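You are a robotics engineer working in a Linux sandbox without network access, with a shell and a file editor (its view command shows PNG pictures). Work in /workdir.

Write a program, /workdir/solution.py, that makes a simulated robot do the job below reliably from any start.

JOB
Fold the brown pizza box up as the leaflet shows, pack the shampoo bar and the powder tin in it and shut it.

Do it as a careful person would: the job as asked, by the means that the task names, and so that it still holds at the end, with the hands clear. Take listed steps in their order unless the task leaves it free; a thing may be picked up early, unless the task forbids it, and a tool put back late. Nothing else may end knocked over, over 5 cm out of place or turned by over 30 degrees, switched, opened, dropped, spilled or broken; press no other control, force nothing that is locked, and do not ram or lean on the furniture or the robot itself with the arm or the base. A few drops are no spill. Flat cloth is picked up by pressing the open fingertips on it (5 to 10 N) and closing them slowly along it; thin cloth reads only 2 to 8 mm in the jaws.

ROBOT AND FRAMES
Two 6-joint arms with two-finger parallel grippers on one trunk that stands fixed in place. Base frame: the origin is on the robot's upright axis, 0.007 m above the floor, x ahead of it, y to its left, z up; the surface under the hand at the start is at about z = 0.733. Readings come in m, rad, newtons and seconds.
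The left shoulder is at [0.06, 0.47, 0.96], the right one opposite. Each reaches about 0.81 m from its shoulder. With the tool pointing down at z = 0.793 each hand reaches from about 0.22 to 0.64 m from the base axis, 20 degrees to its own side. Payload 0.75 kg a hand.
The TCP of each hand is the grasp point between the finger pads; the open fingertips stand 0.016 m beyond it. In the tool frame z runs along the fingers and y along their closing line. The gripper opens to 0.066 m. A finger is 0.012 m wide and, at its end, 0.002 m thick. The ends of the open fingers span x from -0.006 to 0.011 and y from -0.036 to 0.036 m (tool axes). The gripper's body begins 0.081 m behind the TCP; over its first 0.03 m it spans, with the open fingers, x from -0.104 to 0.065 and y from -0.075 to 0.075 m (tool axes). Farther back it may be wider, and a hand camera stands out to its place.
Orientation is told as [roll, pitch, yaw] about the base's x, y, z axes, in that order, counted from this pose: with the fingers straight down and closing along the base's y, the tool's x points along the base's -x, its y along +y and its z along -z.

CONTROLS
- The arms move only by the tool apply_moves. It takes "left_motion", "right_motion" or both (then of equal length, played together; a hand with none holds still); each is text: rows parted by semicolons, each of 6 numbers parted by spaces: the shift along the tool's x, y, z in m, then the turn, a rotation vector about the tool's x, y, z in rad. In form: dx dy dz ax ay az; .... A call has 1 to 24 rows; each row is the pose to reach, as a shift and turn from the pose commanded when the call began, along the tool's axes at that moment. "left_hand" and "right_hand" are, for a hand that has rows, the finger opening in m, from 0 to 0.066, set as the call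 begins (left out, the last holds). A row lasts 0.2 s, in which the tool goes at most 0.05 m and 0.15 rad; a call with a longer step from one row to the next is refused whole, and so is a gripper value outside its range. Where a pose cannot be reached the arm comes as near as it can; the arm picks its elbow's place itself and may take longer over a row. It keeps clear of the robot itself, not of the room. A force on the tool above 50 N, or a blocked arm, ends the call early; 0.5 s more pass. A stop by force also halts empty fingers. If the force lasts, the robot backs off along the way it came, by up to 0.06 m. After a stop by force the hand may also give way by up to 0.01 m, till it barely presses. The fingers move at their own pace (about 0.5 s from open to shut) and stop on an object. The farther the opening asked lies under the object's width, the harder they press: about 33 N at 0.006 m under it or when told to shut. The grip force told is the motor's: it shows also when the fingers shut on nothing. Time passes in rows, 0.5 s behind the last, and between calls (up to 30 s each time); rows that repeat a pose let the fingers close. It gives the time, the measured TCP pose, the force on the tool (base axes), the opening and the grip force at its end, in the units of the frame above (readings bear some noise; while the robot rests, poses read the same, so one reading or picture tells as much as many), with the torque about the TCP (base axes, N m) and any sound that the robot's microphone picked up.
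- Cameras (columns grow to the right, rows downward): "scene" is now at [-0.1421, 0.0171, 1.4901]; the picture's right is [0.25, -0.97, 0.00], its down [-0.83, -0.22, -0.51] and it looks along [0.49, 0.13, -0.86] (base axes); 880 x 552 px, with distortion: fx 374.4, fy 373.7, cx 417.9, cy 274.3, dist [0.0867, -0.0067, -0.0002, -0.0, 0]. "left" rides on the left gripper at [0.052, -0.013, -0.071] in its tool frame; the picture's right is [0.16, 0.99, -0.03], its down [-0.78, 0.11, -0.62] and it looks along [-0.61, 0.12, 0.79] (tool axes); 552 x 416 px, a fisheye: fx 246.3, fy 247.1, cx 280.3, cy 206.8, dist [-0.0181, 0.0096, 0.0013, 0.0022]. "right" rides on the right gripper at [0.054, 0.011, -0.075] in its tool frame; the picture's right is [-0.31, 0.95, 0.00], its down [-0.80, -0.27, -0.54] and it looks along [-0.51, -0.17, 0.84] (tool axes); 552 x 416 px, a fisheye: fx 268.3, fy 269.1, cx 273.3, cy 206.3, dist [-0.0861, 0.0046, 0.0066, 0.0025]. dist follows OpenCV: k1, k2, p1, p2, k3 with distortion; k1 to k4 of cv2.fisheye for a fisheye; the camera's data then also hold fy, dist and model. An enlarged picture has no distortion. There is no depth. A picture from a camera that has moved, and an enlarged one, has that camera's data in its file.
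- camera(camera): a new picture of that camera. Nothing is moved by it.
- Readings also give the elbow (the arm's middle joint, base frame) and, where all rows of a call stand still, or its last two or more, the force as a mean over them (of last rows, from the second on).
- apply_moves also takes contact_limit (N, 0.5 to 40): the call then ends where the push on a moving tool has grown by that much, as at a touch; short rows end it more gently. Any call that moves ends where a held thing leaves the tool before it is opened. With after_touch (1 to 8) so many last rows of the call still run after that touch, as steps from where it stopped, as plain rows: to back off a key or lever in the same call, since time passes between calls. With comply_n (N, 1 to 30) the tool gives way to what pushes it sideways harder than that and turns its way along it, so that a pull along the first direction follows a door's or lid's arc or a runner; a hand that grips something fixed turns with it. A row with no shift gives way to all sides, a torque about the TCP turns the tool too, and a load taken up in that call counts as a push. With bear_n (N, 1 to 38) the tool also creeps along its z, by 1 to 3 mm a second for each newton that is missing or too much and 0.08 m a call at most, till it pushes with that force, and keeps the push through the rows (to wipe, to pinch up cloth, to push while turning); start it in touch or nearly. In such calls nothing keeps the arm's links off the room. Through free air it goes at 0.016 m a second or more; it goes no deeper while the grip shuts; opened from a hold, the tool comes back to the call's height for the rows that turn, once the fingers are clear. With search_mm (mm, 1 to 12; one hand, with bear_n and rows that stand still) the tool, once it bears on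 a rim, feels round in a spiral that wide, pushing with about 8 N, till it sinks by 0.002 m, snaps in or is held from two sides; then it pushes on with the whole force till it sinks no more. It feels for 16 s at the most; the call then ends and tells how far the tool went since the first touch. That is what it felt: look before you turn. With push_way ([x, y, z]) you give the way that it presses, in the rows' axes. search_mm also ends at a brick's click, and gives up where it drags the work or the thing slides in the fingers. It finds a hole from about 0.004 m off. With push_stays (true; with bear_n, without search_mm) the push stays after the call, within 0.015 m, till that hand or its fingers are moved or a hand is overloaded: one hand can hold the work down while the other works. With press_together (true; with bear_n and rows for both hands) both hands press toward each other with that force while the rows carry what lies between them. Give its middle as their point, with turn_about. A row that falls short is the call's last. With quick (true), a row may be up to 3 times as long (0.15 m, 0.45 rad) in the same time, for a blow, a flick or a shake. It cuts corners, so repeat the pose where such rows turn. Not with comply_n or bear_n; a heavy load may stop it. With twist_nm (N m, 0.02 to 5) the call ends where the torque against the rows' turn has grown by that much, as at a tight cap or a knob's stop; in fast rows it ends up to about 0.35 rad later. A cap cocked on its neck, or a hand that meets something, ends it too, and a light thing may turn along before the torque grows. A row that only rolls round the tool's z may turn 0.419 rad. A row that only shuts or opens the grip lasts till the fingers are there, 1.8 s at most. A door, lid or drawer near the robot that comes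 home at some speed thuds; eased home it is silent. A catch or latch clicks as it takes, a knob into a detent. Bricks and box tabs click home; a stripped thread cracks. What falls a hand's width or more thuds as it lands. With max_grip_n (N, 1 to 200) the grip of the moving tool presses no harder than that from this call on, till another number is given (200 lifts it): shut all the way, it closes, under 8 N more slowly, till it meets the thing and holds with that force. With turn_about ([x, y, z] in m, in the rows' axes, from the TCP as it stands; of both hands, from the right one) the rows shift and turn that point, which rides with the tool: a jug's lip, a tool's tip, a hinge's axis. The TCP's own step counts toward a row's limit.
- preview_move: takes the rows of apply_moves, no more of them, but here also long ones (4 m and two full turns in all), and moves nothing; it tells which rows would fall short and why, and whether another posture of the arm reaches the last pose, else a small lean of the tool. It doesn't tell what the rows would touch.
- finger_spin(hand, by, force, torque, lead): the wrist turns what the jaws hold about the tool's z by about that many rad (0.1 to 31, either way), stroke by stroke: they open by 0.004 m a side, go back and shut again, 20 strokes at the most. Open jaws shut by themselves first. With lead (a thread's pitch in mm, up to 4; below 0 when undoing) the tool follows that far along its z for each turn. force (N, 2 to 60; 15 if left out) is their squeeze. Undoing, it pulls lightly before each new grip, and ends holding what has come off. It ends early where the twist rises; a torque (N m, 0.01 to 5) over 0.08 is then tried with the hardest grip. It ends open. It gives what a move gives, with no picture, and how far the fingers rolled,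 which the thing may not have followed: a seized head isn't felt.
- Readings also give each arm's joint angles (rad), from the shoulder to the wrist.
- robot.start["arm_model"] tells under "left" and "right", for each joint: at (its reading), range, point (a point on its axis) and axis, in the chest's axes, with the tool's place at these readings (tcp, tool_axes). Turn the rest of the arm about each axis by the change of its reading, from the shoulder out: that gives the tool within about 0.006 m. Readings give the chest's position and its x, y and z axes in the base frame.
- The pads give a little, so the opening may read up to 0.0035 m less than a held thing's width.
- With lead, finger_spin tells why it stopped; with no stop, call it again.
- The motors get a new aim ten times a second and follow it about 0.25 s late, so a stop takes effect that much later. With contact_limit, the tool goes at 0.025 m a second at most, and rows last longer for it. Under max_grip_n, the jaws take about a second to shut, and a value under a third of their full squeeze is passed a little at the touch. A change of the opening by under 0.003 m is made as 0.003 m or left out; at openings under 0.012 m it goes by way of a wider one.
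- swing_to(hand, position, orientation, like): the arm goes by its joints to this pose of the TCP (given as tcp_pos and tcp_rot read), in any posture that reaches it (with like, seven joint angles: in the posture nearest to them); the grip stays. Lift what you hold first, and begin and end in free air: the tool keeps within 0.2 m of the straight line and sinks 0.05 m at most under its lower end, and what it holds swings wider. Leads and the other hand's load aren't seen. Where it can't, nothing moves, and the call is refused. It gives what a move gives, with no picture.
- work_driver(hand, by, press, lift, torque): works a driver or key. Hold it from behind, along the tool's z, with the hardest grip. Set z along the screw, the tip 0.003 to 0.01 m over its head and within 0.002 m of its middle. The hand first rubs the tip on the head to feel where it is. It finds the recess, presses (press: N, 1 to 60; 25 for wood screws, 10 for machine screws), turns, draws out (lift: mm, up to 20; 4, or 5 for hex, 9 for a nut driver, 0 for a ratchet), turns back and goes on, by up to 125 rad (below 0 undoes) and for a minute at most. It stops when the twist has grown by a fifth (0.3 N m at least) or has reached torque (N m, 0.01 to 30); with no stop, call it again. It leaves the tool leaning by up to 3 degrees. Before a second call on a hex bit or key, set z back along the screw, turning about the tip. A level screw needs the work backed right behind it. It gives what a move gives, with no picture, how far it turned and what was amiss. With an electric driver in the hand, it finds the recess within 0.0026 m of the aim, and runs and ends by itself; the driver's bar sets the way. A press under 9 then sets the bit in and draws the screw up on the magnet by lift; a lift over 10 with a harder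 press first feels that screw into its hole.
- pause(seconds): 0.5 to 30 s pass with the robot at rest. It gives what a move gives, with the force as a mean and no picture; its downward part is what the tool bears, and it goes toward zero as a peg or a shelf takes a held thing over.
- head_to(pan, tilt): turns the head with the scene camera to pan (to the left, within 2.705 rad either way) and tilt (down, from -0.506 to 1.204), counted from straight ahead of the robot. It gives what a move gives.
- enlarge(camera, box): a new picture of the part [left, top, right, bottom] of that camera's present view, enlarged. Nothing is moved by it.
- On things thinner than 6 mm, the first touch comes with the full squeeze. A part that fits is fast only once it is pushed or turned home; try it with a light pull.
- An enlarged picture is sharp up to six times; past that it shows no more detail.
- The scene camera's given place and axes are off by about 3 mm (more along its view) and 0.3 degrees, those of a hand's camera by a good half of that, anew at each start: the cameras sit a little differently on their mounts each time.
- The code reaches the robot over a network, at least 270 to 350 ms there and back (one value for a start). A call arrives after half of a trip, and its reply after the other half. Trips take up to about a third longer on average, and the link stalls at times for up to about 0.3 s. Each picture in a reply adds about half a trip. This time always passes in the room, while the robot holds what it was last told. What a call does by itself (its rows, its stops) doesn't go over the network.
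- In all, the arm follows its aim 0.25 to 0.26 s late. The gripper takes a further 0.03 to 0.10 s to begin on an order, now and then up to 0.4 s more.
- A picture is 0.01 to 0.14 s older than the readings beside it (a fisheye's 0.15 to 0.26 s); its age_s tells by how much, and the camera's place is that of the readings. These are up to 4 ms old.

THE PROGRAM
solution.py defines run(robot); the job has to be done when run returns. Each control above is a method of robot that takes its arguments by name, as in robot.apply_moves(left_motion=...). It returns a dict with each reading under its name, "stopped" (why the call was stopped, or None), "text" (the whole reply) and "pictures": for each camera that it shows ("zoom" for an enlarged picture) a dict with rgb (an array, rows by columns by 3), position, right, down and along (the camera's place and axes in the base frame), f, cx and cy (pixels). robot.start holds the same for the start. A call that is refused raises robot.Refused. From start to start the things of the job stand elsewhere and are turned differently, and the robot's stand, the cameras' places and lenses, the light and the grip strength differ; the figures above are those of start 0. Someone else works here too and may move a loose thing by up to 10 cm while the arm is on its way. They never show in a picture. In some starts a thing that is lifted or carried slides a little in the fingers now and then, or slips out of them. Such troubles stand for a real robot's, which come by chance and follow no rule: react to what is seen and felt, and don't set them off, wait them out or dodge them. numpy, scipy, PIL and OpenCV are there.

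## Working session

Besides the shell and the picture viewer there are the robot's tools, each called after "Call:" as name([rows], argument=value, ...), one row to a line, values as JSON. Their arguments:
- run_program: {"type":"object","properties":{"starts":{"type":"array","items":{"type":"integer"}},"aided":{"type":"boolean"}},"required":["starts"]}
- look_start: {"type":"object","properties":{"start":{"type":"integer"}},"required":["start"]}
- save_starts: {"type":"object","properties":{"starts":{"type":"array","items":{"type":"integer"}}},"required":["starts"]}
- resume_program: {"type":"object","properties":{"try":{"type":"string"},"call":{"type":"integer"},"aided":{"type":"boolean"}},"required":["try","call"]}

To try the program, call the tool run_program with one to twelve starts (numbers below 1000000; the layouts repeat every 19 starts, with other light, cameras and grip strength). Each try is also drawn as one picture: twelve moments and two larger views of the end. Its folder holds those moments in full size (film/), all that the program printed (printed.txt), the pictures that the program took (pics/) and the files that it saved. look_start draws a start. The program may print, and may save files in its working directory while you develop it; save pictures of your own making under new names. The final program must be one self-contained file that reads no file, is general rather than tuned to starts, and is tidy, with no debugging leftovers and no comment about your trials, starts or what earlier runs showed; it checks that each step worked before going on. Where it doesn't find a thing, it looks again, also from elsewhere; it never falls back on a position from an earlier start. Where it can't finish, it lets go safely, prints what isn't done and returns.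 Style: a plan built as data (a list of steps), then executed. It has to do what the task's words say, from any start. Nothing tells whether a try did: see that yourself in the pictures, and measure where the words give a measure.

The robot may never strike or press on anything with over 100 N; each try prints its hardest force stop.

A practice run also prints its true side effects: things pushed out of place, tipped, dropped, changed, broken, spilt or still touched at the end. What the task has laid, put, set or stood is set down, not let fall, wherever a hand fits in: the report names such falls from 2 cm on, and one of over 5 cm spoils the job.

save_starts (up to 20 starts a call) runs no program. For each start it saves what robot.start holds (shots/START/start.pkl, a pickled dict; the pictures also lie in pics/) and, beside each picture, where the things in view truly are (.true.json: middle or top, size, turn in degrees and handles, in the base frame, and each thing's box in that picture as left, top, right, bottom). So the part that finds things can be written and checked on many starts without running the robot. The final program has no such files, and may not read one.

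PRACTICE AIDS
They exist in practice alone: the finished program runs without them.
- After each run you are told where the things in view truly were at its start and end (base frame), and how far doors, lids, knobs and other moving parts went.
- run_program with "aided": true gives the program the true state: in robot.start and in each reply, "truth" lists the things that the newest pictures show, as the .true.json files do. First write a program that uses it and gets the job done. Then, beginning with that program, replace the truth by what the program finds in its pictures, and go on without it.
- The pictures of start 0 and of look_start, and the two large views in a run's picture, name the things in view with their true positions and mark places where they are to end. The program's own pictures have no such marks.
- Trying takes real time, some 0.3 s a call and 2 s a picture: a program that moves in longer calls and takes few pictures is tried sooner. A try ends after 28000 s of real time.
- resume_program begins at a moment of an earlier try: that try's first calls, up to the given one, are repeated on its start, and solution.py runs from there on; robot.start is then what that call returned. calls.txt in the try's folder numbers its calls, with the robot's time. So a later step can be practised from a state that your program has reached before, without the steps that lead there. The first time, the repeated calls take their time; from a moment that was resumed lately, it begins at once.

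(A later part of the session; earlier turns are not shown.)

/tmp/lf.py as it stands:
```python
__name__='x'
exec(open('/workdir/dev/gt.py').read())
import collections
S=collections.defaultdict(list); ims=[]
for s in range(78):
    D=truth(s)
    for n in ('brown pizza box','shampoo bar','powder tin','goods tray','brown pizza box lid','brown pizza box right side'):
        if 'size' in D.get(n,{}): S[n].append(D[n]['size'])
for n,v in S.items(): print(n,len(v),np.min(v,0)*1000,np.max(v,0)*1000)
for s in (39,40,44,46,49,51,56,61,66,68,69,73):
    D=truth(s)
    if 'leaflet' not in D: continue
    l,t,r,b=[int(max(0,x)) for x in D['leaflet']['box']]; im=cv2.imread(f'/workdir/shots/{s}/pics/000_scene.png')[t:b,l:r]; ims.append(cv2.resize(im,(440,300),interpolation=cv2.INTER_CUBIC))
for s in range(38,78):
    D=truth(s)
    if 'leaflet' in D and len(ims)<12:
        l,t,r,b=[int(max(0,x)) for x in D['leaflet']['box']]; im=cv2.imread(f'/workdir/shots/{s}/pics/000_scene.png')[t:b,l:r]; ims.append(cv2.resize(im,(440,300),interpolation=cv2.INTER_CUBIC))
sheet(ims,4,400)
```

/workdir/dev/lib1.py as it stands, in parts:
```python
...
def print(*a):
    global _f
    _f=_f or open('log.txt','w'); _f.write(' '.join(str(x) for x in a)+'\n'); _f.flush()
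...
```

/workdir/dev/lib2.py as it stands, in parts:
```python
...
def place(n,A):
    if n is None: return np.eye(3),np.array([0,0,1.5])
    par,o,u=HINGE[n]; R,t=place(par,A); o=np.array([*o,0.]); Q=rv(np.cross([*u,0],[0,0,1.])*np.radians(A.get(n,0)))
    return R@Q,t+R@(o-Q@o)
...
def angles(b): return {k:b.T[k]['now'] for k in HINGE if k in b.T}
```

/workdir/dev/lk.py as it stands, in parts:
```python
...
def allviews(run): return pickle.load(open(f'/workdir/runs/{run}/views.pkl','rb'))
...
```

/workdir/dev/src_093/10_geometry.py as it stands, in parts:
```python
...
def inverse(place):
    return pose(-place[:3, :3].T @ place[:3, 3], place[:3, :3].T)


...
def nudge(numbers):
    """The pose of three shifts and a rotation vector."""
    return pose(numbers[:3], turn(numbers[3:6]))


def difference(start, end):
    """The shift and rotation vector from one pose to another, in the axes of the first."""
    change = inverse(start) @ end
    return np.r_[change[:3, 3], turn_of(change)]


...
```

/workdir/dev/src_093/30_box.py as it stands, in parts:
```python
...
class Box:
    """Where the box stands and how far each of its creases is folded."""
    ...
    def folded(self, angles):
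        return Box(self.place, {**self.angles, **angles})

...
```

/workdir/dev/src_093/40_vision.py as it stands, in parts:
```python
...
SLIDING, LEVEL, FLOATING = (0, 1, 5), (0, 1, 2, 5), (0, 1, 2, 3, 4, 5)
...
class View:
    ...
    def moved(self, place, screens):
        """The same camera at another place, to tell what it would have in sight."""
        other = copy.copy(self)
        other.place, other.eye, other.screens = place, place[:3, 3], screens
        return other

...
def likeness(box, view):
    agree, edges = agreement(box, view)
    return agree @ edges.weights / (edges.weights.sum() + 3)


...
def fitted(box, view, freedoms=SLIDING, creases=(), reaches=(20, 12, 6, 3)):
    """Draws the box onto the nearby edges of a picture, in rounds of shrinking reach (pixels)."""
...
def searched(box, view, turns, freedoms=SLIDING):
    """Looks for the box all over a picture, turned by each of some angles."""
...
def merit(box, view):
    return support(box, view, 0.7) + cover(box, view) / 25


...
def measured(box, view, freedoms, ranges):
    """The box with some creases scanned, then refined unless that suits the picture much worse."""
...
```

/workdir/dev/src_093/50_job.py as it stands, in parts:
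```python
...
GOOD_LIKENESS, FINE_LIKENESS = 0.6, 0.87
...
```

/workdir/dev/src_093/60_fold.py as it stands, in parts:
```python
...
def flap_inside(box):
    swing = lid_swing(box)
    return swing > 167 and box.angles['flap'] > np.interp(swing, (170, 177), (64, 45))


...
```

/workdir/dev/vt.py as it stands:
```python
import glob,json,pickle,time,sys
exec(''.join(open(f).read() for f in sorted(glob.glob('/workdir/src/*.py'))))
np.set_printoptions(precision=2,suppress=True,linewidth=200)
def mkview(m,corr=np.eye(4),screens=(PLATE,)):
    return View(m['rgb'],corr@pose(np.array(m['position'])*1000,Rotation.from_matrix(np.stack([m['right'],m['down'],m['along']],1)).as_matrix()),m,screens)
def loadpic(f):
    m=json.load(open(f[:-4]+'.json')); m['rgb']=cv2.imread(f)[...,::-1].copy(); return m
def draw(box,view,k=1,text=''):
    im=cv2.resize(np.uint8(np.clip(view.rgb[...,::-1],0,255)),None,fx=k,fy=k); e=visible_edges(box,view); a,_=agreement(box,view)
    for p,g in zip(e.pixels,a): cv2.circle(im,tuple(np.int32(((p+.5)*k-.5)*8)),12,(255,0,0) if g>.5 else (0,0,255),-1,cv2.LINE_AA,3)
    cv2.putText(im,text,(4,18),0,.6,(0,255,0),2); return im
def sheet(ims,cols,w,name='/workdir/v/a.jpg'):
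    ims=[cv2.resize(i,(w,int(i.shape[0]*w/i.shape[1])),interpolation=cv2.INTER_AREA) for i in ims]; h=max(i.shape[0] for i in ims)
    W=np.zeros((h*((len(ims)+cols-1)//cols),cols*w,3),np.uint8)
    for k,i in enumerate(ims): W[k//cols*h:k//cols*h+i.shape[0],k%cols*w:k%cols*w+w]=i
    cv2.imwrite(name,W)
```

```bash
cd /workdir && cat lg.sh; cat dev/tail.py; cat ed.py; grep -n "" runs/094_start112/printed.txt | sed -n '/roll and lock/,$p' | cut -c1-210 | grep -v "^[0-9]*: *\(mv\|  mv\)" | head -70
```

```text
# lg.sh run from-pattern [n] : log lines without free-air moves
sed -n "/^S.*$2/,\$p" runs/$1/log.txt | grep -v "/hop:4\|/park:\|/travel:" | head -${3:-40} | sed 's/ like /~/; s/ cpu[0-9.]*$//; s/^\(m[0-9]*\) [a-z_]*:/\1 :/' | sed "s, r\[[^]]*\],,g" | cut -c1-${4:-135}


# ---- development tail
import pickle,time,sys,traceback
np.set_printoptions(precision=1,suppress=True,linewidth=200)
_f=open('log.txt','w')
def log(*a): print(*a,file=_f,flush=True)
TR={}; VIEWS={}; NP=[0]; NC=[0]; STATES={}; JOB=[None]; FRESH=set()
NAMES={'far side':'left side','near side':'right side','far front ear':'left front ear','near front ear':'right front ear','far back ear':'left back ear','near back ear':'right back ear','front wall':'front wall','roll':'inner wall','back wall':'back wall','lid':'lid','far wing':'left lid wing','near wing':'right lid wing','flap':'lid flap'}
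SHORT=dict(zip(NAMES,'fs ns ffe nfe fbe nbe fw roll bw lid fwi nwi flap'.split()))
def note(r):
    if r.get('truth'): FRESH.clear()
    for t in r.get('truth') or []:
        n=t['name'].replace('brown pizza ','').replace('box ',''); TR[n]=t; FRESH.add(n)
def tang(k):
    g=lambda n:TR.get(n,{}).get('now',0) or 0
    return (g('wall top')+g('inner wall'))/2 if k=='roll' else g(NAMES[k])
def tbox():
    if 'box' not in TR: return ''
    return f"{np.array(TR['box']['centre'])*1000} {TR['box'].get('yaw')}"
def angs(): return f"top={TR.get('wall top',{}).get('now',0):.0f} "+' '.join(f"{SHORT[k]}={tang(k):.0f}" for k in NAMES if abs(tang(k))>=1)
LAST={}
_call=Link.call
def call(s,c,**k):
    r=_call(s,c,**k); NP[0]+=len(r.get('pictures') or {}); NC[0]+=1; note(r)
    if c=='apply_moves' and JOB[0] and JOB[0].box is not None:
        job=JOB[0]; f=sys._getframe(1); st=[]
        while f and f.f_code.co_name!='perform':
            if f.f_code.co_name not in('send','play','move'): st.append(f'{f.f_code.co_name}:{f.f_lineno-f.f_code.co_firstlineno}')
            f=f.f_back
        out=f" m{NC[0]} {'/'.join(st[::-1][:2])}"
        for a in job.arms:
            if a.name+'_motion' in k:
                out+=f" {a.name[0]} {carry(inverse(job.box.place),a.tip[:3,3])} e{job.box.place[:3,:3].T@(a.tip[:3,3]-a.aim[:3,3])} r{job.box.place[:3,:3].T@turn_of(a.tip[:3,:3]@a.aim[:3,:3].T)} w{a.opening:.1f} F{np.round(a.told('contact_force')).astype(int)}"
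        ch={n:tang(n) for n in NAMES if abs(tang(n)-LAST.get(n,0))>1.5}; LAST.update(ch)
        out+=' '+' '.join(f'{SHORT[n]}={v:.0f}' for n,v in ch.items())
        if 'roll' in ch or 'lock_front' in out: out+=f" top={TR.get('wall top',{}).get('now',0):.0f}"+''.join('*'+SHORT[n] for n in list(NAMES)[:4]+['front wall','roll'] if NAMES[n] not in FRESH)
        if 'box' in TR:
            c=np.r_[np.array(TR['box']['centre'])*1000,TR['box'].get('yaw') or 0]
            if abs(c-LAST.get('box',0)).max()>1.5: LAST['box']=c; out+=f' box{c}'
        if r.get('heard'): out+=f" HEARD {r['heard']}"
        if r.get('stopped'): out+=' STOP '+r['stopped'][:90]
        for x in re.findall(r'hand out of reach.*?: (.*)',r['text']): out+=' SHORT '+x
        log(' '.join(out.split()).replace('[ ','[').replace('. ',' ').replace('.]',']'))
    return r
Link.call=call
_view=Job.view
def view(s,p,fix):
    v=_view(s,p,fix); VIEWS[NP[0]]=(fix,v.screens,s.box and (s.box.place,s.box.angles)); return v
Job.view=view
_look=Job.look
def look(s,ranges=None,*a,**k):
    t=time.process_time(); b=_look(s,ranges,*a,**k); VIEWS[NP[0]]+=((b.place,b.angles),ranges,{n:tang(n) for n in NAMES},dict(TR.get('box',{})))
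    e=np.r_[carry(b.place,(0,2,0))[:2]-np.array(TR['box']['centre'][:2])*1000,(heading(b.place[:,0])-(TR['box'].get('yaw') or 0))%360-180] if 'box' in TR else b.place[:3,3]
    log(f'L{NC[0]} pic{NP[0]} err{e}',' '.join(f'{SHORT[n]} {b.angles[n]:.0f}/{tang(n):.0f}' for n in ranges or {}),f'like {LIKE[0]:.2f} cpu{time.process_time()-t:.1f}'); return b
Job.look=look
LIKE=[0]; _like=likeness
def likeness(b,v): LIKE[0]=_like(b,v); return LIKE[0]
def freeze(job):
    d={k:v for k,v in job.__dict__.items() if k not in('link','arms','left','right','head_poses','overview','box')}
    d['stand']=d['stand'] and tuple(d['stand'])
    d=pickle.dumps(({k:({n:tuple(g) for n,g in v.items()} if k in('goods','packed') else v) for k,v in d.items()},job.box and (job.box.place,job.box.angles),[{k:v for k,v in a.__dict__.items() if k!='link'} for a in job.arms],
       {k:v for k,v in job.link.reply.items() if k not in('pictures','truth','text')},job.link.clicks,NC[0],TR)); return d
def thaw(robot,blob):
    d,box,arms,reply,clicks,NC[0],tr=pickle.loads(blob); TR.update(tr)
    for k,v in reply.items(): robot.start.setdefault(k,v)
    job=Job(robot); job.__dict__.update({k:({n:Thing(*g) for n,g in v.items()} if k in('goods','packed') else v) for k,v in d.items()}); job.box=Box(*box); job.link.clicks=clicks
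    for a,s in zip(job.arms,arms): a.__dict__.update(s)
    job.survey()
    if job.clutter is None or job.clutter.shape[1]==2: job.clutter=np.empty((0,3)) if job.clutter is None else np.insert(job.clutter,2,job.level(0),axis=1)
    return job
_perform,_run,_Job=perform,run,Job
class Halt(Exception): pass
SKIP=[None]
def perform(job,step,begun):
    if SKIP[0] and step.name!=SKIP[0]: return True
    SKIP[0]=None
    STATES.setdefault(step.name,freeze(job)); pickle.dump(STATES,open('state.pkl','wb'))
    log(f"S{NC[0]} t{job.link.reply['time_s']:.0f} {step.name} | {tbox()} {angs()}")
    if UNTIL and step.name.startswith(UNTIL): raise Halt
    if 'before' in globals(): before(job,step)
    return _perform(job,step,begun)
def run(robot):
    t=robot.start['time_s']; SKIP[0],STATE=SAVED[min(SAVED,key=lambda k:abs(k-t))] if t>1 else (None,None)
    note(robot.start); job=JOB[0]=thaw(robot,STATE) if STATE else _Job(robot)
    globals()['Job']=lambda robot:job
    try:
        with contextlib.suppress(Halt): _run(robot)
        if 'extra' in globals(): extra(job)
    except Exception: print(traceback.format_exc()[-900:])
    log(f"S{NC[0]} t{job.link.reply['time_s']:.0f} end | {tbox()} {angs()} cpu {time.process_time():.0f}")
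    pickle.dump(VIEWS,open('views.pkl','wb'))
import glob
def rep(a,b,n=1):
    hits=[f for f in sorted(glob.glob('/workdir/src/*.py')) if a in open(f).read()]
    c=sum(open(f).read().count(a) for f in hits)
    if c!=n: print('!! FOUND',c,'times:',a[:70]); return
    for f in hits:
        s=open(f).read().replace(a,b); open(f,'w').write(s)
def fn(name,text):
    import re
    for f in sorted(glob.glob('/workdir/src/*.py')):
        s=open(f).read(); m=re.search(r'^( *)(def|class) '+name+r'\b.*\n((\1 +.*)?\n)*',s,re.M)
        if m:
            body=m[0].rstrip('\n'); end=m.start()+len(body)
            open(f,'w').write(s[:m.start()]+text.strip('\n')+s[end:] if text else s[:m.start()]+s[m.end():]); return
    print('!! no',name)
1:Trying to roll and lock the front wall: the right hand did not get where it was sent.
2:Trying to roll and lock the front wall: the box is not to be made out.
3:Trying to roll and lock the front wall: the box is not to be made out.
4:Trying to roll and lock the front wall: the box is not to be made out.
5:Not done: roll and lock the front wall; raise the back wall; fold the near wing; fold the far wing; crease the far wing; crease the near wing; raise the back wall anew; fold the flap; see that the front wall 
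```

```bash
cd /workdir && sed -n "/^S.*roll and lock/,\$p" runs/094_start112/log.txt | sed 's/ like /~/; s/ cpu[0-9.]*$//' | sed "s, r\[[^]]*\],,g" | cut -c1-170 | sed -n 18,70p
```

```text
m401 roll_front:7/turn_over:25 r [-82.6 -13.4 81.4] e[3.3 -0.8 1.4] w44.5 F[0 -1 -5]
m402 roll_front:7/turn_over:26 r [84.6 -13.3 65.6] e[-3.9 -0.3 -2.4] w50.5 F[-5 -2 2] ffe=108 roll=43 top=75
m403 roll_front:7/turn_over:26 r [87.1 -9.7 67.7] e[-1.4 3.3 -0.3] w50.5 F[-7 -4 1] fs=86
L404 pic83 err[-9.2 -0.8 -1.3] ~0.87
m405 roll_front:7/turn_over:26 r [90.7 -15.1 13.5] e[2.2 -2.1 0.5] w50.5 F[-1 0 3]
m406 roll_front:7/turn_over:26 r [85.8 -13.3 13.8] e[4.3 -0.3 0.8] w1.8 F[8 3 -4] fs=90 ffe=90 fw=88 roll=49 top=88 box[392 -170 737 -177]
m407 roll_front:7/turn_over:27 r [84.5 -12.9 13.1] e[3 0.1 0.1] w1.8 F[3 2 7]
m408 roll_front:7/turn_over:28 l [-49.6 45.7 60.2] e[5.4 0.1 -2.9] w0.0 F[3 -4 -3] fw=90 roll=38 top=71
m409 roll_front:7/turn_over:29 l [-49.9 45.8 53.8] e[5.1 2 -2 ] w0.0 F[-3 9 5] fw=88 roll=45 top=84
m410 roll_front:7/turn_over:29 l [-52.6 44 43.6] e[2.4 0.2 -2.2] w0.0 F[-1 1 6] roll=54 top=97
m411 roll_front:10/leave_wall:1 r [82.5 -13.9 11.7] e[1 -0.9 -1.3] w44.5 F[-1 0 -5] roll=52 top=96 box[392 -151 737 -180]
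m412 roll_front:10/leave_wall:2 r [82.7 -14 79.3] e[1.2 -1 -0.7] w44.5 F[0 -1 -4]
m413 lock_front:13/hop:4 r [46.5 9.7 78.5] e[1.5 -0.3 -1.5] w53.5 F[-8 -5 1] fw=90 top=96
m414 lock_front:13/hop:5 r [46.5 10.1 78.7] e[1.5 0.1 -1.3] w53.5 F[-8 -5 1] top=96 box[392 -150 737 180]
L415 pic84 err[-8.6 -1.8 -0.9] ~0.95
m416 lock_front:15 r [43.7 71.9 76.8] e[-1.3 0.9 -3.2] w53.5 F[-8 -8 1] fw=88 top=95
m417 lock_front:16 r [52.1 77.7 65.4] e[7.1 6.7 23.4] w53.5 F[-9 -10 7] top=95
m418 let_go:19/ease_off:2 r [55.2 83 88.9] e[3.1 5.3 19.5] w53.5 F[-22 -22 9]
m419 let_go:19/open_wide:1 r [55.4 82 79.6] e[3.4 4.4 10.1] w65.9 F[-8 -8 7]
m420 let_go:19/draw_back:1 r [44.5 67.1 119.1] e[-0.7 -1.2 -23.7] w65.9 F[9 9 -1]
m421 let_go:19/rise:1 r [33.4 57.3 173 ] e[-1.4 -0.2 -27 ] w65.9 F[0 1 -3]
m422 let_go:19/unwind:8 r [-83.1 -348.8 291.1] e[-4.9 -1.3 4.4] w65.9 F[5 0 2]
m423 let_go:19/settle:4 r [-83.4 -347 286.6] e[-5.2 0.4 -0 ] w65.9 F[-3 -1 -4]
m424 let_go:19/ease_off:2 l [-59.8 17.9 46.7] e[3 -0.2 -2.1] w0.0 F[0 0 -4] fs=88 fw=82 roll=47 top=87
m425 let_go:19/open_wide:1 l [-60.4 16.5 51 ] e[2.4 -1.6 2.2] w65.5 F[-1 3 -2] fs=78 ns=78 ffe=80 nfe=79 fw=51 roll=28 top=56 box[349 -175 737 135]
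m426 let_go:19/draw_back:1 l [-80.7 37.1 113.1] e[1.8 -1.8 -1.7] w65.5 F[3 -10 -2]
m427 let_go:19/rise:1 l [-80.9 38.8 195.4] e[1.7 -0.1 -4.6] w65.5 F[0 0 -4]
m428 let_go:19/unwind:8 l [-92.4 650.2 279.9] e[0.7 -2.3 -6.8] w65.5 F[-4 -1 -4]
m429 let_go:19/settle:4 l [-92.4 650.5 279.7] e[0.6 -1.9 -7 ] w65.5 F[-5 0 -3]
m430 roll_front:3/take_side:3 r [-87.5 -18.6 68.7] e[1 -5.6 0.7] w50.0 F[1 2 4]
m431 roll_front:3/take_side:3 r [-87.4 -19.1 66.6] e[1.1 -6.1 -1.4] w50.0 F[-3 -4 1]
m438 let_go:19/ease_off:2 r [-485.3 -570.6 74.1] e[1.3 0.8 3.1] w50.0 F[1 1 -4]
m439 let_go:19/open_wide:1 r [-485.2 -570.6 74.1] e[1.4 0.8 3.1] w65.9 F[1 0 -4]
m440 let_go:19/draw_back:1 r [-493.4 -588.7 144.6] e[-0.1 0.1 2.2] w65.9 F[0 0 -4]
m441 let_go:19/rise:1 r [-493.7 -589.8 201.3] e[-0.4 -1 1.3] w65.9 F[0 0 -4]
m442 let_go:19/unwind:8 r [-598.5 -886 281.8] e[-1.6 1.3 -4.8] w65.9 F[-6 2 -5]
m443 let_go:19/settle:4 r [-598.3 -885.1 281.8] e[-1.4 2.2 -4.9] w65.9 F[-6 0 -3]
m444 let_go:19/settle:4 l [-252.1 51.5 287.1] e[-0.1 0.1 0.5] w65.5 F[-5 0 -3]
m445 roll_front:3/take_side:3 r [-372.6 -281.8 84.6] e[1.7 -0.3 16.6] w50.0 F[-14 -27 7]
m446 roll_front:3/take_side:3 r [-370.5 -284.4 73.5] e[3.8 -2.9 5.5] w50.0 F[-8 -14 5]
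m453 let_go:19/ease_off:2 r [-367.3 -300.2 90 ] e[4.9 2.8 19 ] w50.0 F[-6 -14 8]
m454 let_go:19/open_wide:1 r [-368.2 -300.8 91.8] e[4 2.2 20.8] w65.9 F[-13 -28 7]
m455 let_go:19/draw_back:1 r [-370.7 -324.8 127.3] e[1.5 -3.1 -15 ] w65.9 F[7 15 0]
m456 let_go:19/rise:1 r [-378.1 -331.1 184.4] e[2.5 -1.9 -15.6] w65.9 F[-1 1 -4]
m457 let_go:19/unwind:8 r [-595.2 -907.2 280.6] e[1.1 1 -6.1] w65.9 F[-5 2 -3]
m458 let_go:19/settle:4 r [-593.8 -906.1 281.6] e[2.4 2.1 -5.1] w65.9 F[-4 2 -4]
m459 let_go:19/settle:4 l [-249.2 29.2 286.9] e[0 -0.5 0.3] w65.5 F[-5 0 -4]
m460 roll_front:3/take_side:3 r [-385.2 -302.5 53.5] e[-5.4 -7.3 -14.5] w50.0 F[-8 -16 3]
m461 roll_front:3/take_side:3 r [-383.5 -299.4 58.2] e[-3.8 -4.1 -9.8] w50.0 F[-7 -14 2]
m468 let_go:19/ease_off:2 r [-380.3 -302.8 75.6] e[0.1 2.4 4.6] w50.0 F[2 3 2]
m469 let_go:19/open_wide:1 r [-380.8 -304 71.9] e[-0.4 1.2 0.9] w65.9 F[4 7 2]
m470 let_go:19/draw_back:1 r [-375.6 -328.8 137.4] e[4.3 -4.9 -4.9] w65.9 F[8 16 0]
m471 let_go:19/rise:1 r [-385.3 -335.8 194.3] e[2.4 -4.2 -5.7] w65.9 F[0 0 -3]
```

```bash
cd /workdir && cat dev/lf.py | head -30; for r in 087 092 094; do for d in runs/${r}_*; do echo -n "$d "; grep -h "^S.*roll and lock" $d/log.txt | head -1 | sed 's/.*| //' | cut -c1-40 | tr '\n' ' '; grep -h "^S.*raise the back wall |" $d/log.txt | head -1 | sed 's/.*| //' | cut -c1-32; done; done
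```

```text
import re,glob,sys,numpy as np
def P(l):
    g=lambda p:(lambda m:np.array(m[1].split(),float) if m else None)(re.search(p+r'\[([^]]*)\]',l))
    return g(' [lr] '),g(' e'),g(' F')
for r in sys.argv[1:]:
  for f in sorted(glob.glob(f'/workdir/runs/{r}_*/log.txt')):
    st={}; out=[]; seen=set(); box=np.zeros(4); n=0; clicks=''
    for l in open(f):
        st.update({k:int(v) for k,v in re.findall(r' (fw|roll|top)=(-?\d+)',l)})
        m=re.search(r'box\[([^]]*)\]',l); old=box
        if m: box=np.array(m[1].split(),float)
        m=re.match(r'm\d+ lock_front:(\d+) ',l)
        if not m: continue
        k=int(m[1]); n+=1
        if 'click' in l: clicks+=f' click@{k}/{n}'
        if k in seen: continue
        seen.add(k); p,e,F=P(l)
        if len(seen)==2: out.append(f"fw{st['fw']} t{st['top']} r{st['roll']} ez{e[2]:.0f}")
        if len(seen)==4: out.append(f"R y{p[1]:.0f} z{p[2]:.0f} fw{st['fw']} t{st['top']} i{2*st['roll']-st['top']} sl{st['fw']+2*st['roll']-180}")
        if len(seen)==6: out.append(f"L y{p[1]:.0f} z{p[2]:.0f}")
        if len(seen)==7: out.append(f"y{p[1]:.0f} z{p[2]:.0f} sl{st['fw']+2*st['roll']-180} yaw{(box[3]-old[3]+180)%360-180:.0f}")
    print(f.split('/')[-2],' | '.join(out),clicks)
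runs/087_start38 [ 369. -177.  735.] 179.0 top=1 fs=80 ns [ 368. -170.  735.] 177.0 top=95
runs/087_start40 [ 377. -180.  741.] -179.0 top=1 fs=79 n [ 380. -167.  741.] -180.0 top=9
runs/087_start41 [ 381. -152.  735.] -178.0 top=1 fs=76 n [ 372. -132.  735.] 176.0 top=86
runs/087_start44 [ 374. -175.  741.] -178.0 top=1 fs=77 n [ 375. -167.  741.] -178.0 top=9
runs/087_start45 [ 366. -160.  737.] 178.0 top=1 fs=76 ns [ 368. -152.  737.] 173.0 top=93
runs/087_start47 [ 375. -176.  745.] -179.0 top=1 fs=78 n [ 360. -159.  745.] 166.0 top=81
runs/087_start52 [ 369. -178.  749.] -178.0 top=1 fs=78 n [ 369. -169.  749.] -179.0 top=9
runs/087_start54 [ 373. -185.  751.] -179.0 top=1 fs=79 n [ 370. -173.  751.] -179.0 top=9
runs/087_start58 [ 362. -209.  747.] 176.0 top=1 fs=78 ns [ 363. -205.  747.] 172.0 top=95
runs/087_start74 [ 384. -179.  737.] -177.0 top=1 fs=77 n [ 380. -171.  737.] 179.0 top=95
runs/087_start75 [ 373. -188.  734.] -178.0 top=1 fs=77 n [ 376. -176.  734.] -179.0 top=9
runs/087_start76 [ 367. -183.  735.] 180.0 top=1 fs=79 ns [ 367. -172.  735.] 177.0 top=95
runs/092_start42 [ 375. -177.  746.] -178.0 top=1 fs=77 n [ 361. -159.  746.] 173.0 top=81
runs/092_start43 [ 372. -177.  741.] -177.0 top=1 fs=77 n [ 370. -167.  741.] -178.0 top=9
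runs/092_start46 [ 385. -156.  743.] -177.0 top=1 fs=78 n [ 378. -145.  743.] -179.0 top=9
runs/092_start48 [ 377. -178.  748.] -177.0 top=1 fs=78 n [ 373. -169.  748.] -179.0 top=9
runs/092_start49 [ 375. -187.  750.] -179.0 top=1 fs=77 n [ 374. -176.  750.] -178.0 top=9
runs/092_start50 [ 375. -179.  738.] -178.0 top=1 fs=77 n [ 374. -171.  738.] -177.0 top=9
runs/092_start51 [ 369. -178.  735.] -177.0 top=1 fs=78 n [ 368. -173.  735.] 180.0 top=94
runs/092_start53 [ 377. -182.  733.] -178.0 top=1 fs=76 n [ 375. -172.  733.] 177.0 top=94
runs/092_start55 [ 384. -174.  737.] -177.0 top=1 fs=78 n [ 387. -164.  737.] -180.0 top=9
runs/092_start60 [ 368. -179.  735.] 178.0 top=1 fs=79 ns [ 363. -169.  735.] 177.0 top=93
runs/092_start64 [ 369. -187.  737.] 171.0 top=1 fs=77 ns [ 369. -181.  737.] 169.0 top=95
runs/092_start77 [ 363. -212.  747.] 175.0 top=1 fs=74 ns [ 366. -200.  747.] 172.0 top=86
runs/094_start105 [ 374. -173.  748.] -177.0 top=1 fs=80 n [ 362. -161.  748.] 169.0 top=86
runs/094_start109 [ 372. -179.  749.] -177.0 top=1 fs=78 n [ 370. -170.  749.] -179.0 top=9
runs/094_start110 [ 380. -180.  733.] -178.0 top=1 fs=78 n [ 381. -174.  733.] 179.0 top=94
runs/094_start112 [ 383. -173.  737.] -177.0 top=1 fs=76 n runs/094_start113 [ 366. -188.  734.] -179.0 top=1 fs=79 n [ 370. -172.  734.] 179.0 top=92
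runs/094_start114 [ 370. -176.  735.] 179.0 top=1 fs=78 ns [ 359. -161.  735.] 168.0 top=82
runs/094_start115 [ 368. -222.  747.] 168.0 top=1 fs=76 ns [ 319. -134.  747.] 130.0 top=82
runs/094_start116 [ 376. -177.  741.] -178.0 top=1 fs=80 n [ 375. -164.  741.] 179.0 top=94
runs/094_start117 [ 364. -181.  735.] 178.0 top=1 fs=81 ns [ 361. -167.  735.] 176.0 top=95
runs/094_start118 [ 369. -185.  746.] -180.0 top=1 fs=79 n [ 374. -166.  746.] -179.0 top=9
```

```bash
cd /workdir && cat dev/sh3.py; cat runs/093_start105/printed.txt runs/093_start109/printed.txt; ls dev | tr '\n' ' '; grep -l "shut the lid" runs/*/printed.txt | tr '\n' ' '; cat dev/lk.py
```

```text
__name__='x'
exec(open('/workdir/dev/lk.py').read())
def look(box,v,ranges):
    wall,lid=box.angles['back wall'],box.angles['lid']
    ranges={'back wall':(wall-20,min(wall+15,90)),'lid':(lid-4,lid+4),**ranges}
    box=fitted(box,v)
    for _ in range(2):
        box=measured(box,v,SLIDING,ranges)
        if likeness(box,v)>FINE_LIKENESS: break
    return box
ims=[]
END={'lid':(20,100),'back wall':(40,90),'flap':(-25,90)}
for s,n,k,exp,R in ((105,774,0,None,END),(109,751,1,{'back wall':87,'lid':82,'flap':92},{'flap':(0,92)}),(109,754,2,{'back wall':88,'lid':60,'flap':60},{'lid':(30,95),'flap':(-20,92)}),(109,762,1,{'back wall':87,'lid':82,'flap':92},{'flap':(0,92)}),(109,787,0,{'back wall':48,'lid':28,'flap':59},END),(109,815,0,None,END)):
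    A=allviews(f'094_start{s}'); V=A[max(A)-k]; pic=loadpic(f'runs/093_start{s}/pics/{n}_zoom.png')
    b=Box(*A[max(A)][3]); t=b.folded({c:90 for c in b.angles if c}).folded({'back wall':87.5,'lid':95,'flap':85})
    v=mkview(pic,V[0]); t=fitted(searched(t,v,range(-12,13,2)),v)
    M=t.place@inverse(V[3][0]); v=mkview(pic,V[0],[V[1][0]]+[(M@p,c) for p,c in V[1][1:]])
    b=look(t.folded(exp or {c:90 for c in b.angles if c}),v,R)
    txt=f"{s} {n} "+' '.join(f'{b.angles[c]:.0f}' for c in ('back wall','lid','flap'))+f' m{merit(b,v)-merit(t,v):.0f} l{likeness(b,v):.2f}/{likeness(t,v):.2f}'
    print(txt,flap_inside(b)); ims.append(draw(b,v,1,txt))
sheet(ims,3,520)
Trying to shut the lid: the check did not pass.
The box is folded, packed and shut.
Trying to shut the lid: the flap does not go in.
The box is folded, packed and shut.
cal0.py cal1.py cal2.py cl.py cl2.py cr.py dry.py dry2.py e1.py e10.py e11.py e12.py e13.py e14.py e15.py e16.py e17.py e18.py e19.py e2.py e20.py e21.py e22.py e23.py e24.py e25.py e26.py e27.py e28.py e29.py e3.py e30.py e31.py e32.py e4.py e5.py e6.py e7.py e8.py e9.py ends.py ff.py final_093.py fm.py gt.py id.py id2.py id3.py jump.py last.py lay.py lf.py lib0.py lib1.py lib2.py lk.py pic.py pry.py pry2.py pt.py redo.py rl.py sc.py sh.py sh2.py sh3.py src_067 src_068 src_077 src_084 src_085 src_092 src_093 st.py st2.py st3.py t1.py t2.py tail.py vt.py wg.sh wi.py x1.py x_pry.py x_snap.py runs/052_start2/printed.txt runs/067_start16/printed.txt runs/067_start28/printed.txt runs/067_start3/printed.txt runs/068_start1/printed.txt runs/068_start11/printed.txt runs/068_start12/printed.txt runs/068_start13/printed.txt runs/068_start14/printed.txt runs/068_start15/printed.txt runs/068_start2/printed.txt runs/068_start3/printed.txt runs/068_start4/printed.txt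 runs/068_start6/printed.txt runs/068_start7/printed.txt runs/068_start8/printed.txt runs/075_start11/printed.txt runs/077_start1/printed.txt runs/077_start11/printed.txt runs/077_start12/printed.txt runs/077_start15/printed.txt runs/077_start3/printed.txt runs/077_start4/printed.txt runs/077_start6/printed.txt runs/077_start8/printed.txt runs/077_start9/printed.txt runs/079_start4/printed.txt runs/080_start4/printed.txt runs/081_start4/printed.txt runs/082_start4/printed.txt runs/084_start15/printed.txt runs/084_start36/printed.txt runs/084_start8/printed.txt runs/089_start40/printed.txt runs/093_start105/printed.txt runs/093_start109/printed.txt runs/094_start112/printed.txt # python dev/lk.py run cols width pic... : pictures with the fitted box drawn in (suffix t: true angles, c: clutter)
exec(open('/workdir/dev/vt.py').read())
def allviews(run): return pickle.load(open(f'/workdir/runs/{run}/views.pkl','rb'))
def getview(run,n):
    A=allviews(run); V=A[n]; f=sorted(glob.glob(f'/workdir/runs/{run}/pics/*.png'),key=lambda g:int(g.split('/')[-1].split('_')[0]))[n-1-max(A)]
    return mkview(loadpic(f),V[0],V[1]),V
if __name__=='__main__':
    ims=[]
    for n in sys.argv[4:]:
        run=sys.argv[1]
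        if ':' in n: *r,s,n=n.split(':'); run=(r[0] if r else run.split('_')[0])+'_start'+s
        v,V=getview(run,int(n.strip('tc'))); b=Box(*(V[3] if len(V)>3 else V[2]))
        if 't' in n: b=b.folded(V[5])
        ims.append(draw(b,v,1,f'{run} {n} {likeness(b,v):.2f}'))
        if 'c' in n:
            class J: box=b; clutter=np.empty((0,3)); close_up_around=lambda s,*a,**k:v; level=lambda s,h:b.place[2,3]
            c=clutter(J())
            for u in v.project(c): cv2.circle(ims[-1],tuple(np.int32(u)),1,(0,0,255),-1)
    sheet(ims,int(sys.argv[2]),int(sys.argv[3]))
```

```bash
cd /workdir && cat dev/vt.py | head -30; cat > dev/sh4.py <<'E'
__name__='x'
exec(open('/workdir/dev/lk.py').read())
def look(box,v,ranges):
    wall,lid=box.angles['back wall'],box.angles['lid']
    ranges={'back wall':(wall-20,min(wall+15,90)),'lid':(lid-4,lid+4),**ranges}
    box=fitted(box,v)
    for _ in range(2):
        box=measured(box,v,SLIDING,ranges)
        if likeness(box,v)>FINE_LIKENESS: break
    return box
END={'lid':(20,100),'back wall':(40,90),'flap':(-25,90)}
for s,n,k,exp,R in ((105,774,0,None,END),(109,751,1,{'back wall':87,'lid':82,'flap':92},{'flap':(0,92)}),(109,762,1,{'back wall':87,'lid':82,'flap':92},{'flap':(0,92)})):
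    A=allviews(f'094_start{s}'); V=A[max(A)-k]; pic=loadpic(f'runs/093_start{s}/pics/{n}_zoom.png')
    b=Box(*A[max(A)][3]); t=b.folded({c:90 for c in b.angles if c}).folded({'back wall':87.5,'lid':95,'flap':85})
    v=mkview(pic,V[0]); t=fitted(searched(t,v,range(-12,13,2)),v)
    M=t.place@inverse(V[3][0]); v=mkview(pic,V[0],[V[1][0]]+[(M@p,c) for p,c in V[1][1:]])
    for d in ((0,0,0,0,0,0),(0,-6,0,0,0,0),(0,-12,0,0,0,0),(0,-20,0,0,0,0),(5,-10,0,0,0,5),(-5,-10,0,0,0,-5),(0,0,2,0,0,0),(0,0,-2,0,0,0)):
        g=t.moved(t.place@nudge(np.array(d,float)))
        g=Box(g.place,V[2][1]) if exp else g.folded({c:90 for c in b.angles if c})
        b=look(g.folded(exp or {}),v,R)
        print(s,n,d,' '.join(f'{b.angles[c]:.0f}' for c in ('back wall','lid','flap')),f' m{merit(b,v)-merit(t,v):.0f} l{likeness(b,v):.2f}/{likeness(t,v):.2f}',flap_inside(b),difference(t.place,b.place)[[0,1,5]].round(1))
E
python dev/sh4.py
```

```text
import glob,json,pickle,time,sys
exec(''.join(open(f).read() for f in sorted(glob.glob('/workdir/src/*.py'))))
np.set_printoptions(precision=2,suppress=True,linewidth=200)
def mkview(m,corr=np.eye(4),screens=(PLATE,)):
    return View(m['rgb'],corr@pose(np.array(m['position'])*1000,Rotation.from_matrix(np.stack([m['right'],m['down'],m['along']],1)).as_matrix()),m,screens)
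def loadpic(f):
    m=json.load(open(f[:-4]+'.json')); m['rgb']=cv2.imread(f)[...,::-1].copy(); return m
def draw(box,view,k=1,text=''):
    im=cv2.resize(np.uint8(np.clip(view.rgb[...,::-1],0,255)),None,fx=k,fy=k); e=visible_edges(box,view); a,_=agreement(box,view)
    for p,g in zip(e.pixels,a): cv2.circle(im,tuple(np.int32(((p+.5)*k-.5)*8)),12,(255,0,0) if g>.5 else (0,0,255),-1,cv2.LINE_AA,3)
    cv2.putText(im,text,(4,18),0,.6,(0,255,0),2); return im
def sheet(ims,cols,w,name='/workdir/v/a.jpg'):
    ims=[cv2.resize(i,(w,int(i.shape[0]*w/i.shape[1])),interpolation=cv2.INTER_AREA) for i in ims]; h=max(i.shape[0] for i in ims)
    W=np.zeros((h*((len(ims)+cols-1)//cols),cols*w,3),np.uint8)
    for k,i in enumerate(ims): W[k//cols*h:k//cols*h+i.shape[0],k%cols*w:k%cols*w+w]=i
    cv2.imwrite(name,W)
105 774 (0, 0, 0, 0, 0, 0) 90 94 64  m11 l0.89/0.77 True [ 0.  -1.9 -0. ]
105 774 (0, -6, 0, 0, 0, 0) 90 94 64  m10 l0.89/0.77 True [ 0.  -1.9 -0. ]
105 774 (0, -12, 0, 0, 0, 0) 88 107 25  m-117 l0.63/0.77 False [  0.8 -10.9   0.1]
105 774 (0, -20, 0, 0, 0, 0) 91 92 32  m-171 l0.61/0.77 False [  0.  -20.4   0. ]
105 774 (5, -10, 0, 0, 0, 5) 90 94 64  m10 l0.89/0.77 True [ 0.  -1.9 -0. ]
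105 774 (-5, -10, 0, 0, 0, -5) 90 94 64  m11 l0.89/0.77 True [ 0.  -1.9 -0. ]
105 774 (0, 0, 2, 0, 0, 0) 90 94 65  m3 l0.89/0.77 True [-1.  -1.7 -0. ]
105 774 (0, 0, -2, 0, 0, 0) 90 94 64  m12 l0.84/0.77 True [ 1.1 -2.2 -0. ]
109 751 (0, 0, 0, 0, 0, 0) 89 89 74  m-2 l0.90/0.90 True [ 0. -0.  0.]
109 751 (0, -6, 0, 0, 0, 0) 89 89 74  m-2 l0.90/0.90 True [-0. -0.  0.]
109 751 (0, -12, 0, 0, 0, 0) 82 102 30  m-103 l0.76/0.90 False [  0.1 -13.4   0. ]
109 751 (0, -20, 0, 0, 0, 0) 82 102 30  m-103 l0.76/0.90 False [  0.1 -13.4   0. ]
109 751 (5, -10, 0, 0, 0, 5) 82 102 30  m-103 l0.76/0.90 False [  0.1 -13.4   0. ]
109 751 (-5, -10, 0, 0, 0, -5) 89 89 74  m-2 l0.90/0.90 True [-0. -0.  0.]
109 751 (0, 0, 2, 0, 0, 0) 90 88 74  m-11 l0.89/0.90 True [-1.2 -0.2  0. ]
109 751 (0, 0, -2, 0, 0, 0) 88 89 73  m5 l0.89/0.90 True [1.2 0.1 0. ]
109 762 (0, 0, 0, 0, 0, 0) 89 88 73  m-10 l0.88/0.90 True [-0. -0.  0.]
109 762 (0, -6, 0, 0, 0, 0) 89 88 73  m-10 l0.88/0.90 True [-0. -0.  0.]
109 762 (0, -12, 0, 0, 0, 0) 84 99 35  m-117 l0.76/0.90 False [  0.1 -13.4   0. ]
109 762 (0, -20, 0, 0, 0, 0) 84 99 35  m-117 l0.76/0.90 False [  0.1 -13.5   0. ]
109 762 (5, -10, 0, 0, 0, 5) 84 99 35  m-117 l0.76/0.90 False [  0.1 -13.5   0. ]
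109 762 (-5, -10, 0, 0, 0, -5) 89 88 73  m-11 l0.88/0.90 True [-0. -0.  0.]
109 762 (0, 0, 2, 0, 0, 0) 90 88 87  m-19 l0.88/0.90 True [-1.2 -0.2  0. ]
109 762 (0, 0, -2, 0, 0, 0) 88 89 87  m-3 l0.88/0.90 True [1.1 0.2 0. ]
```

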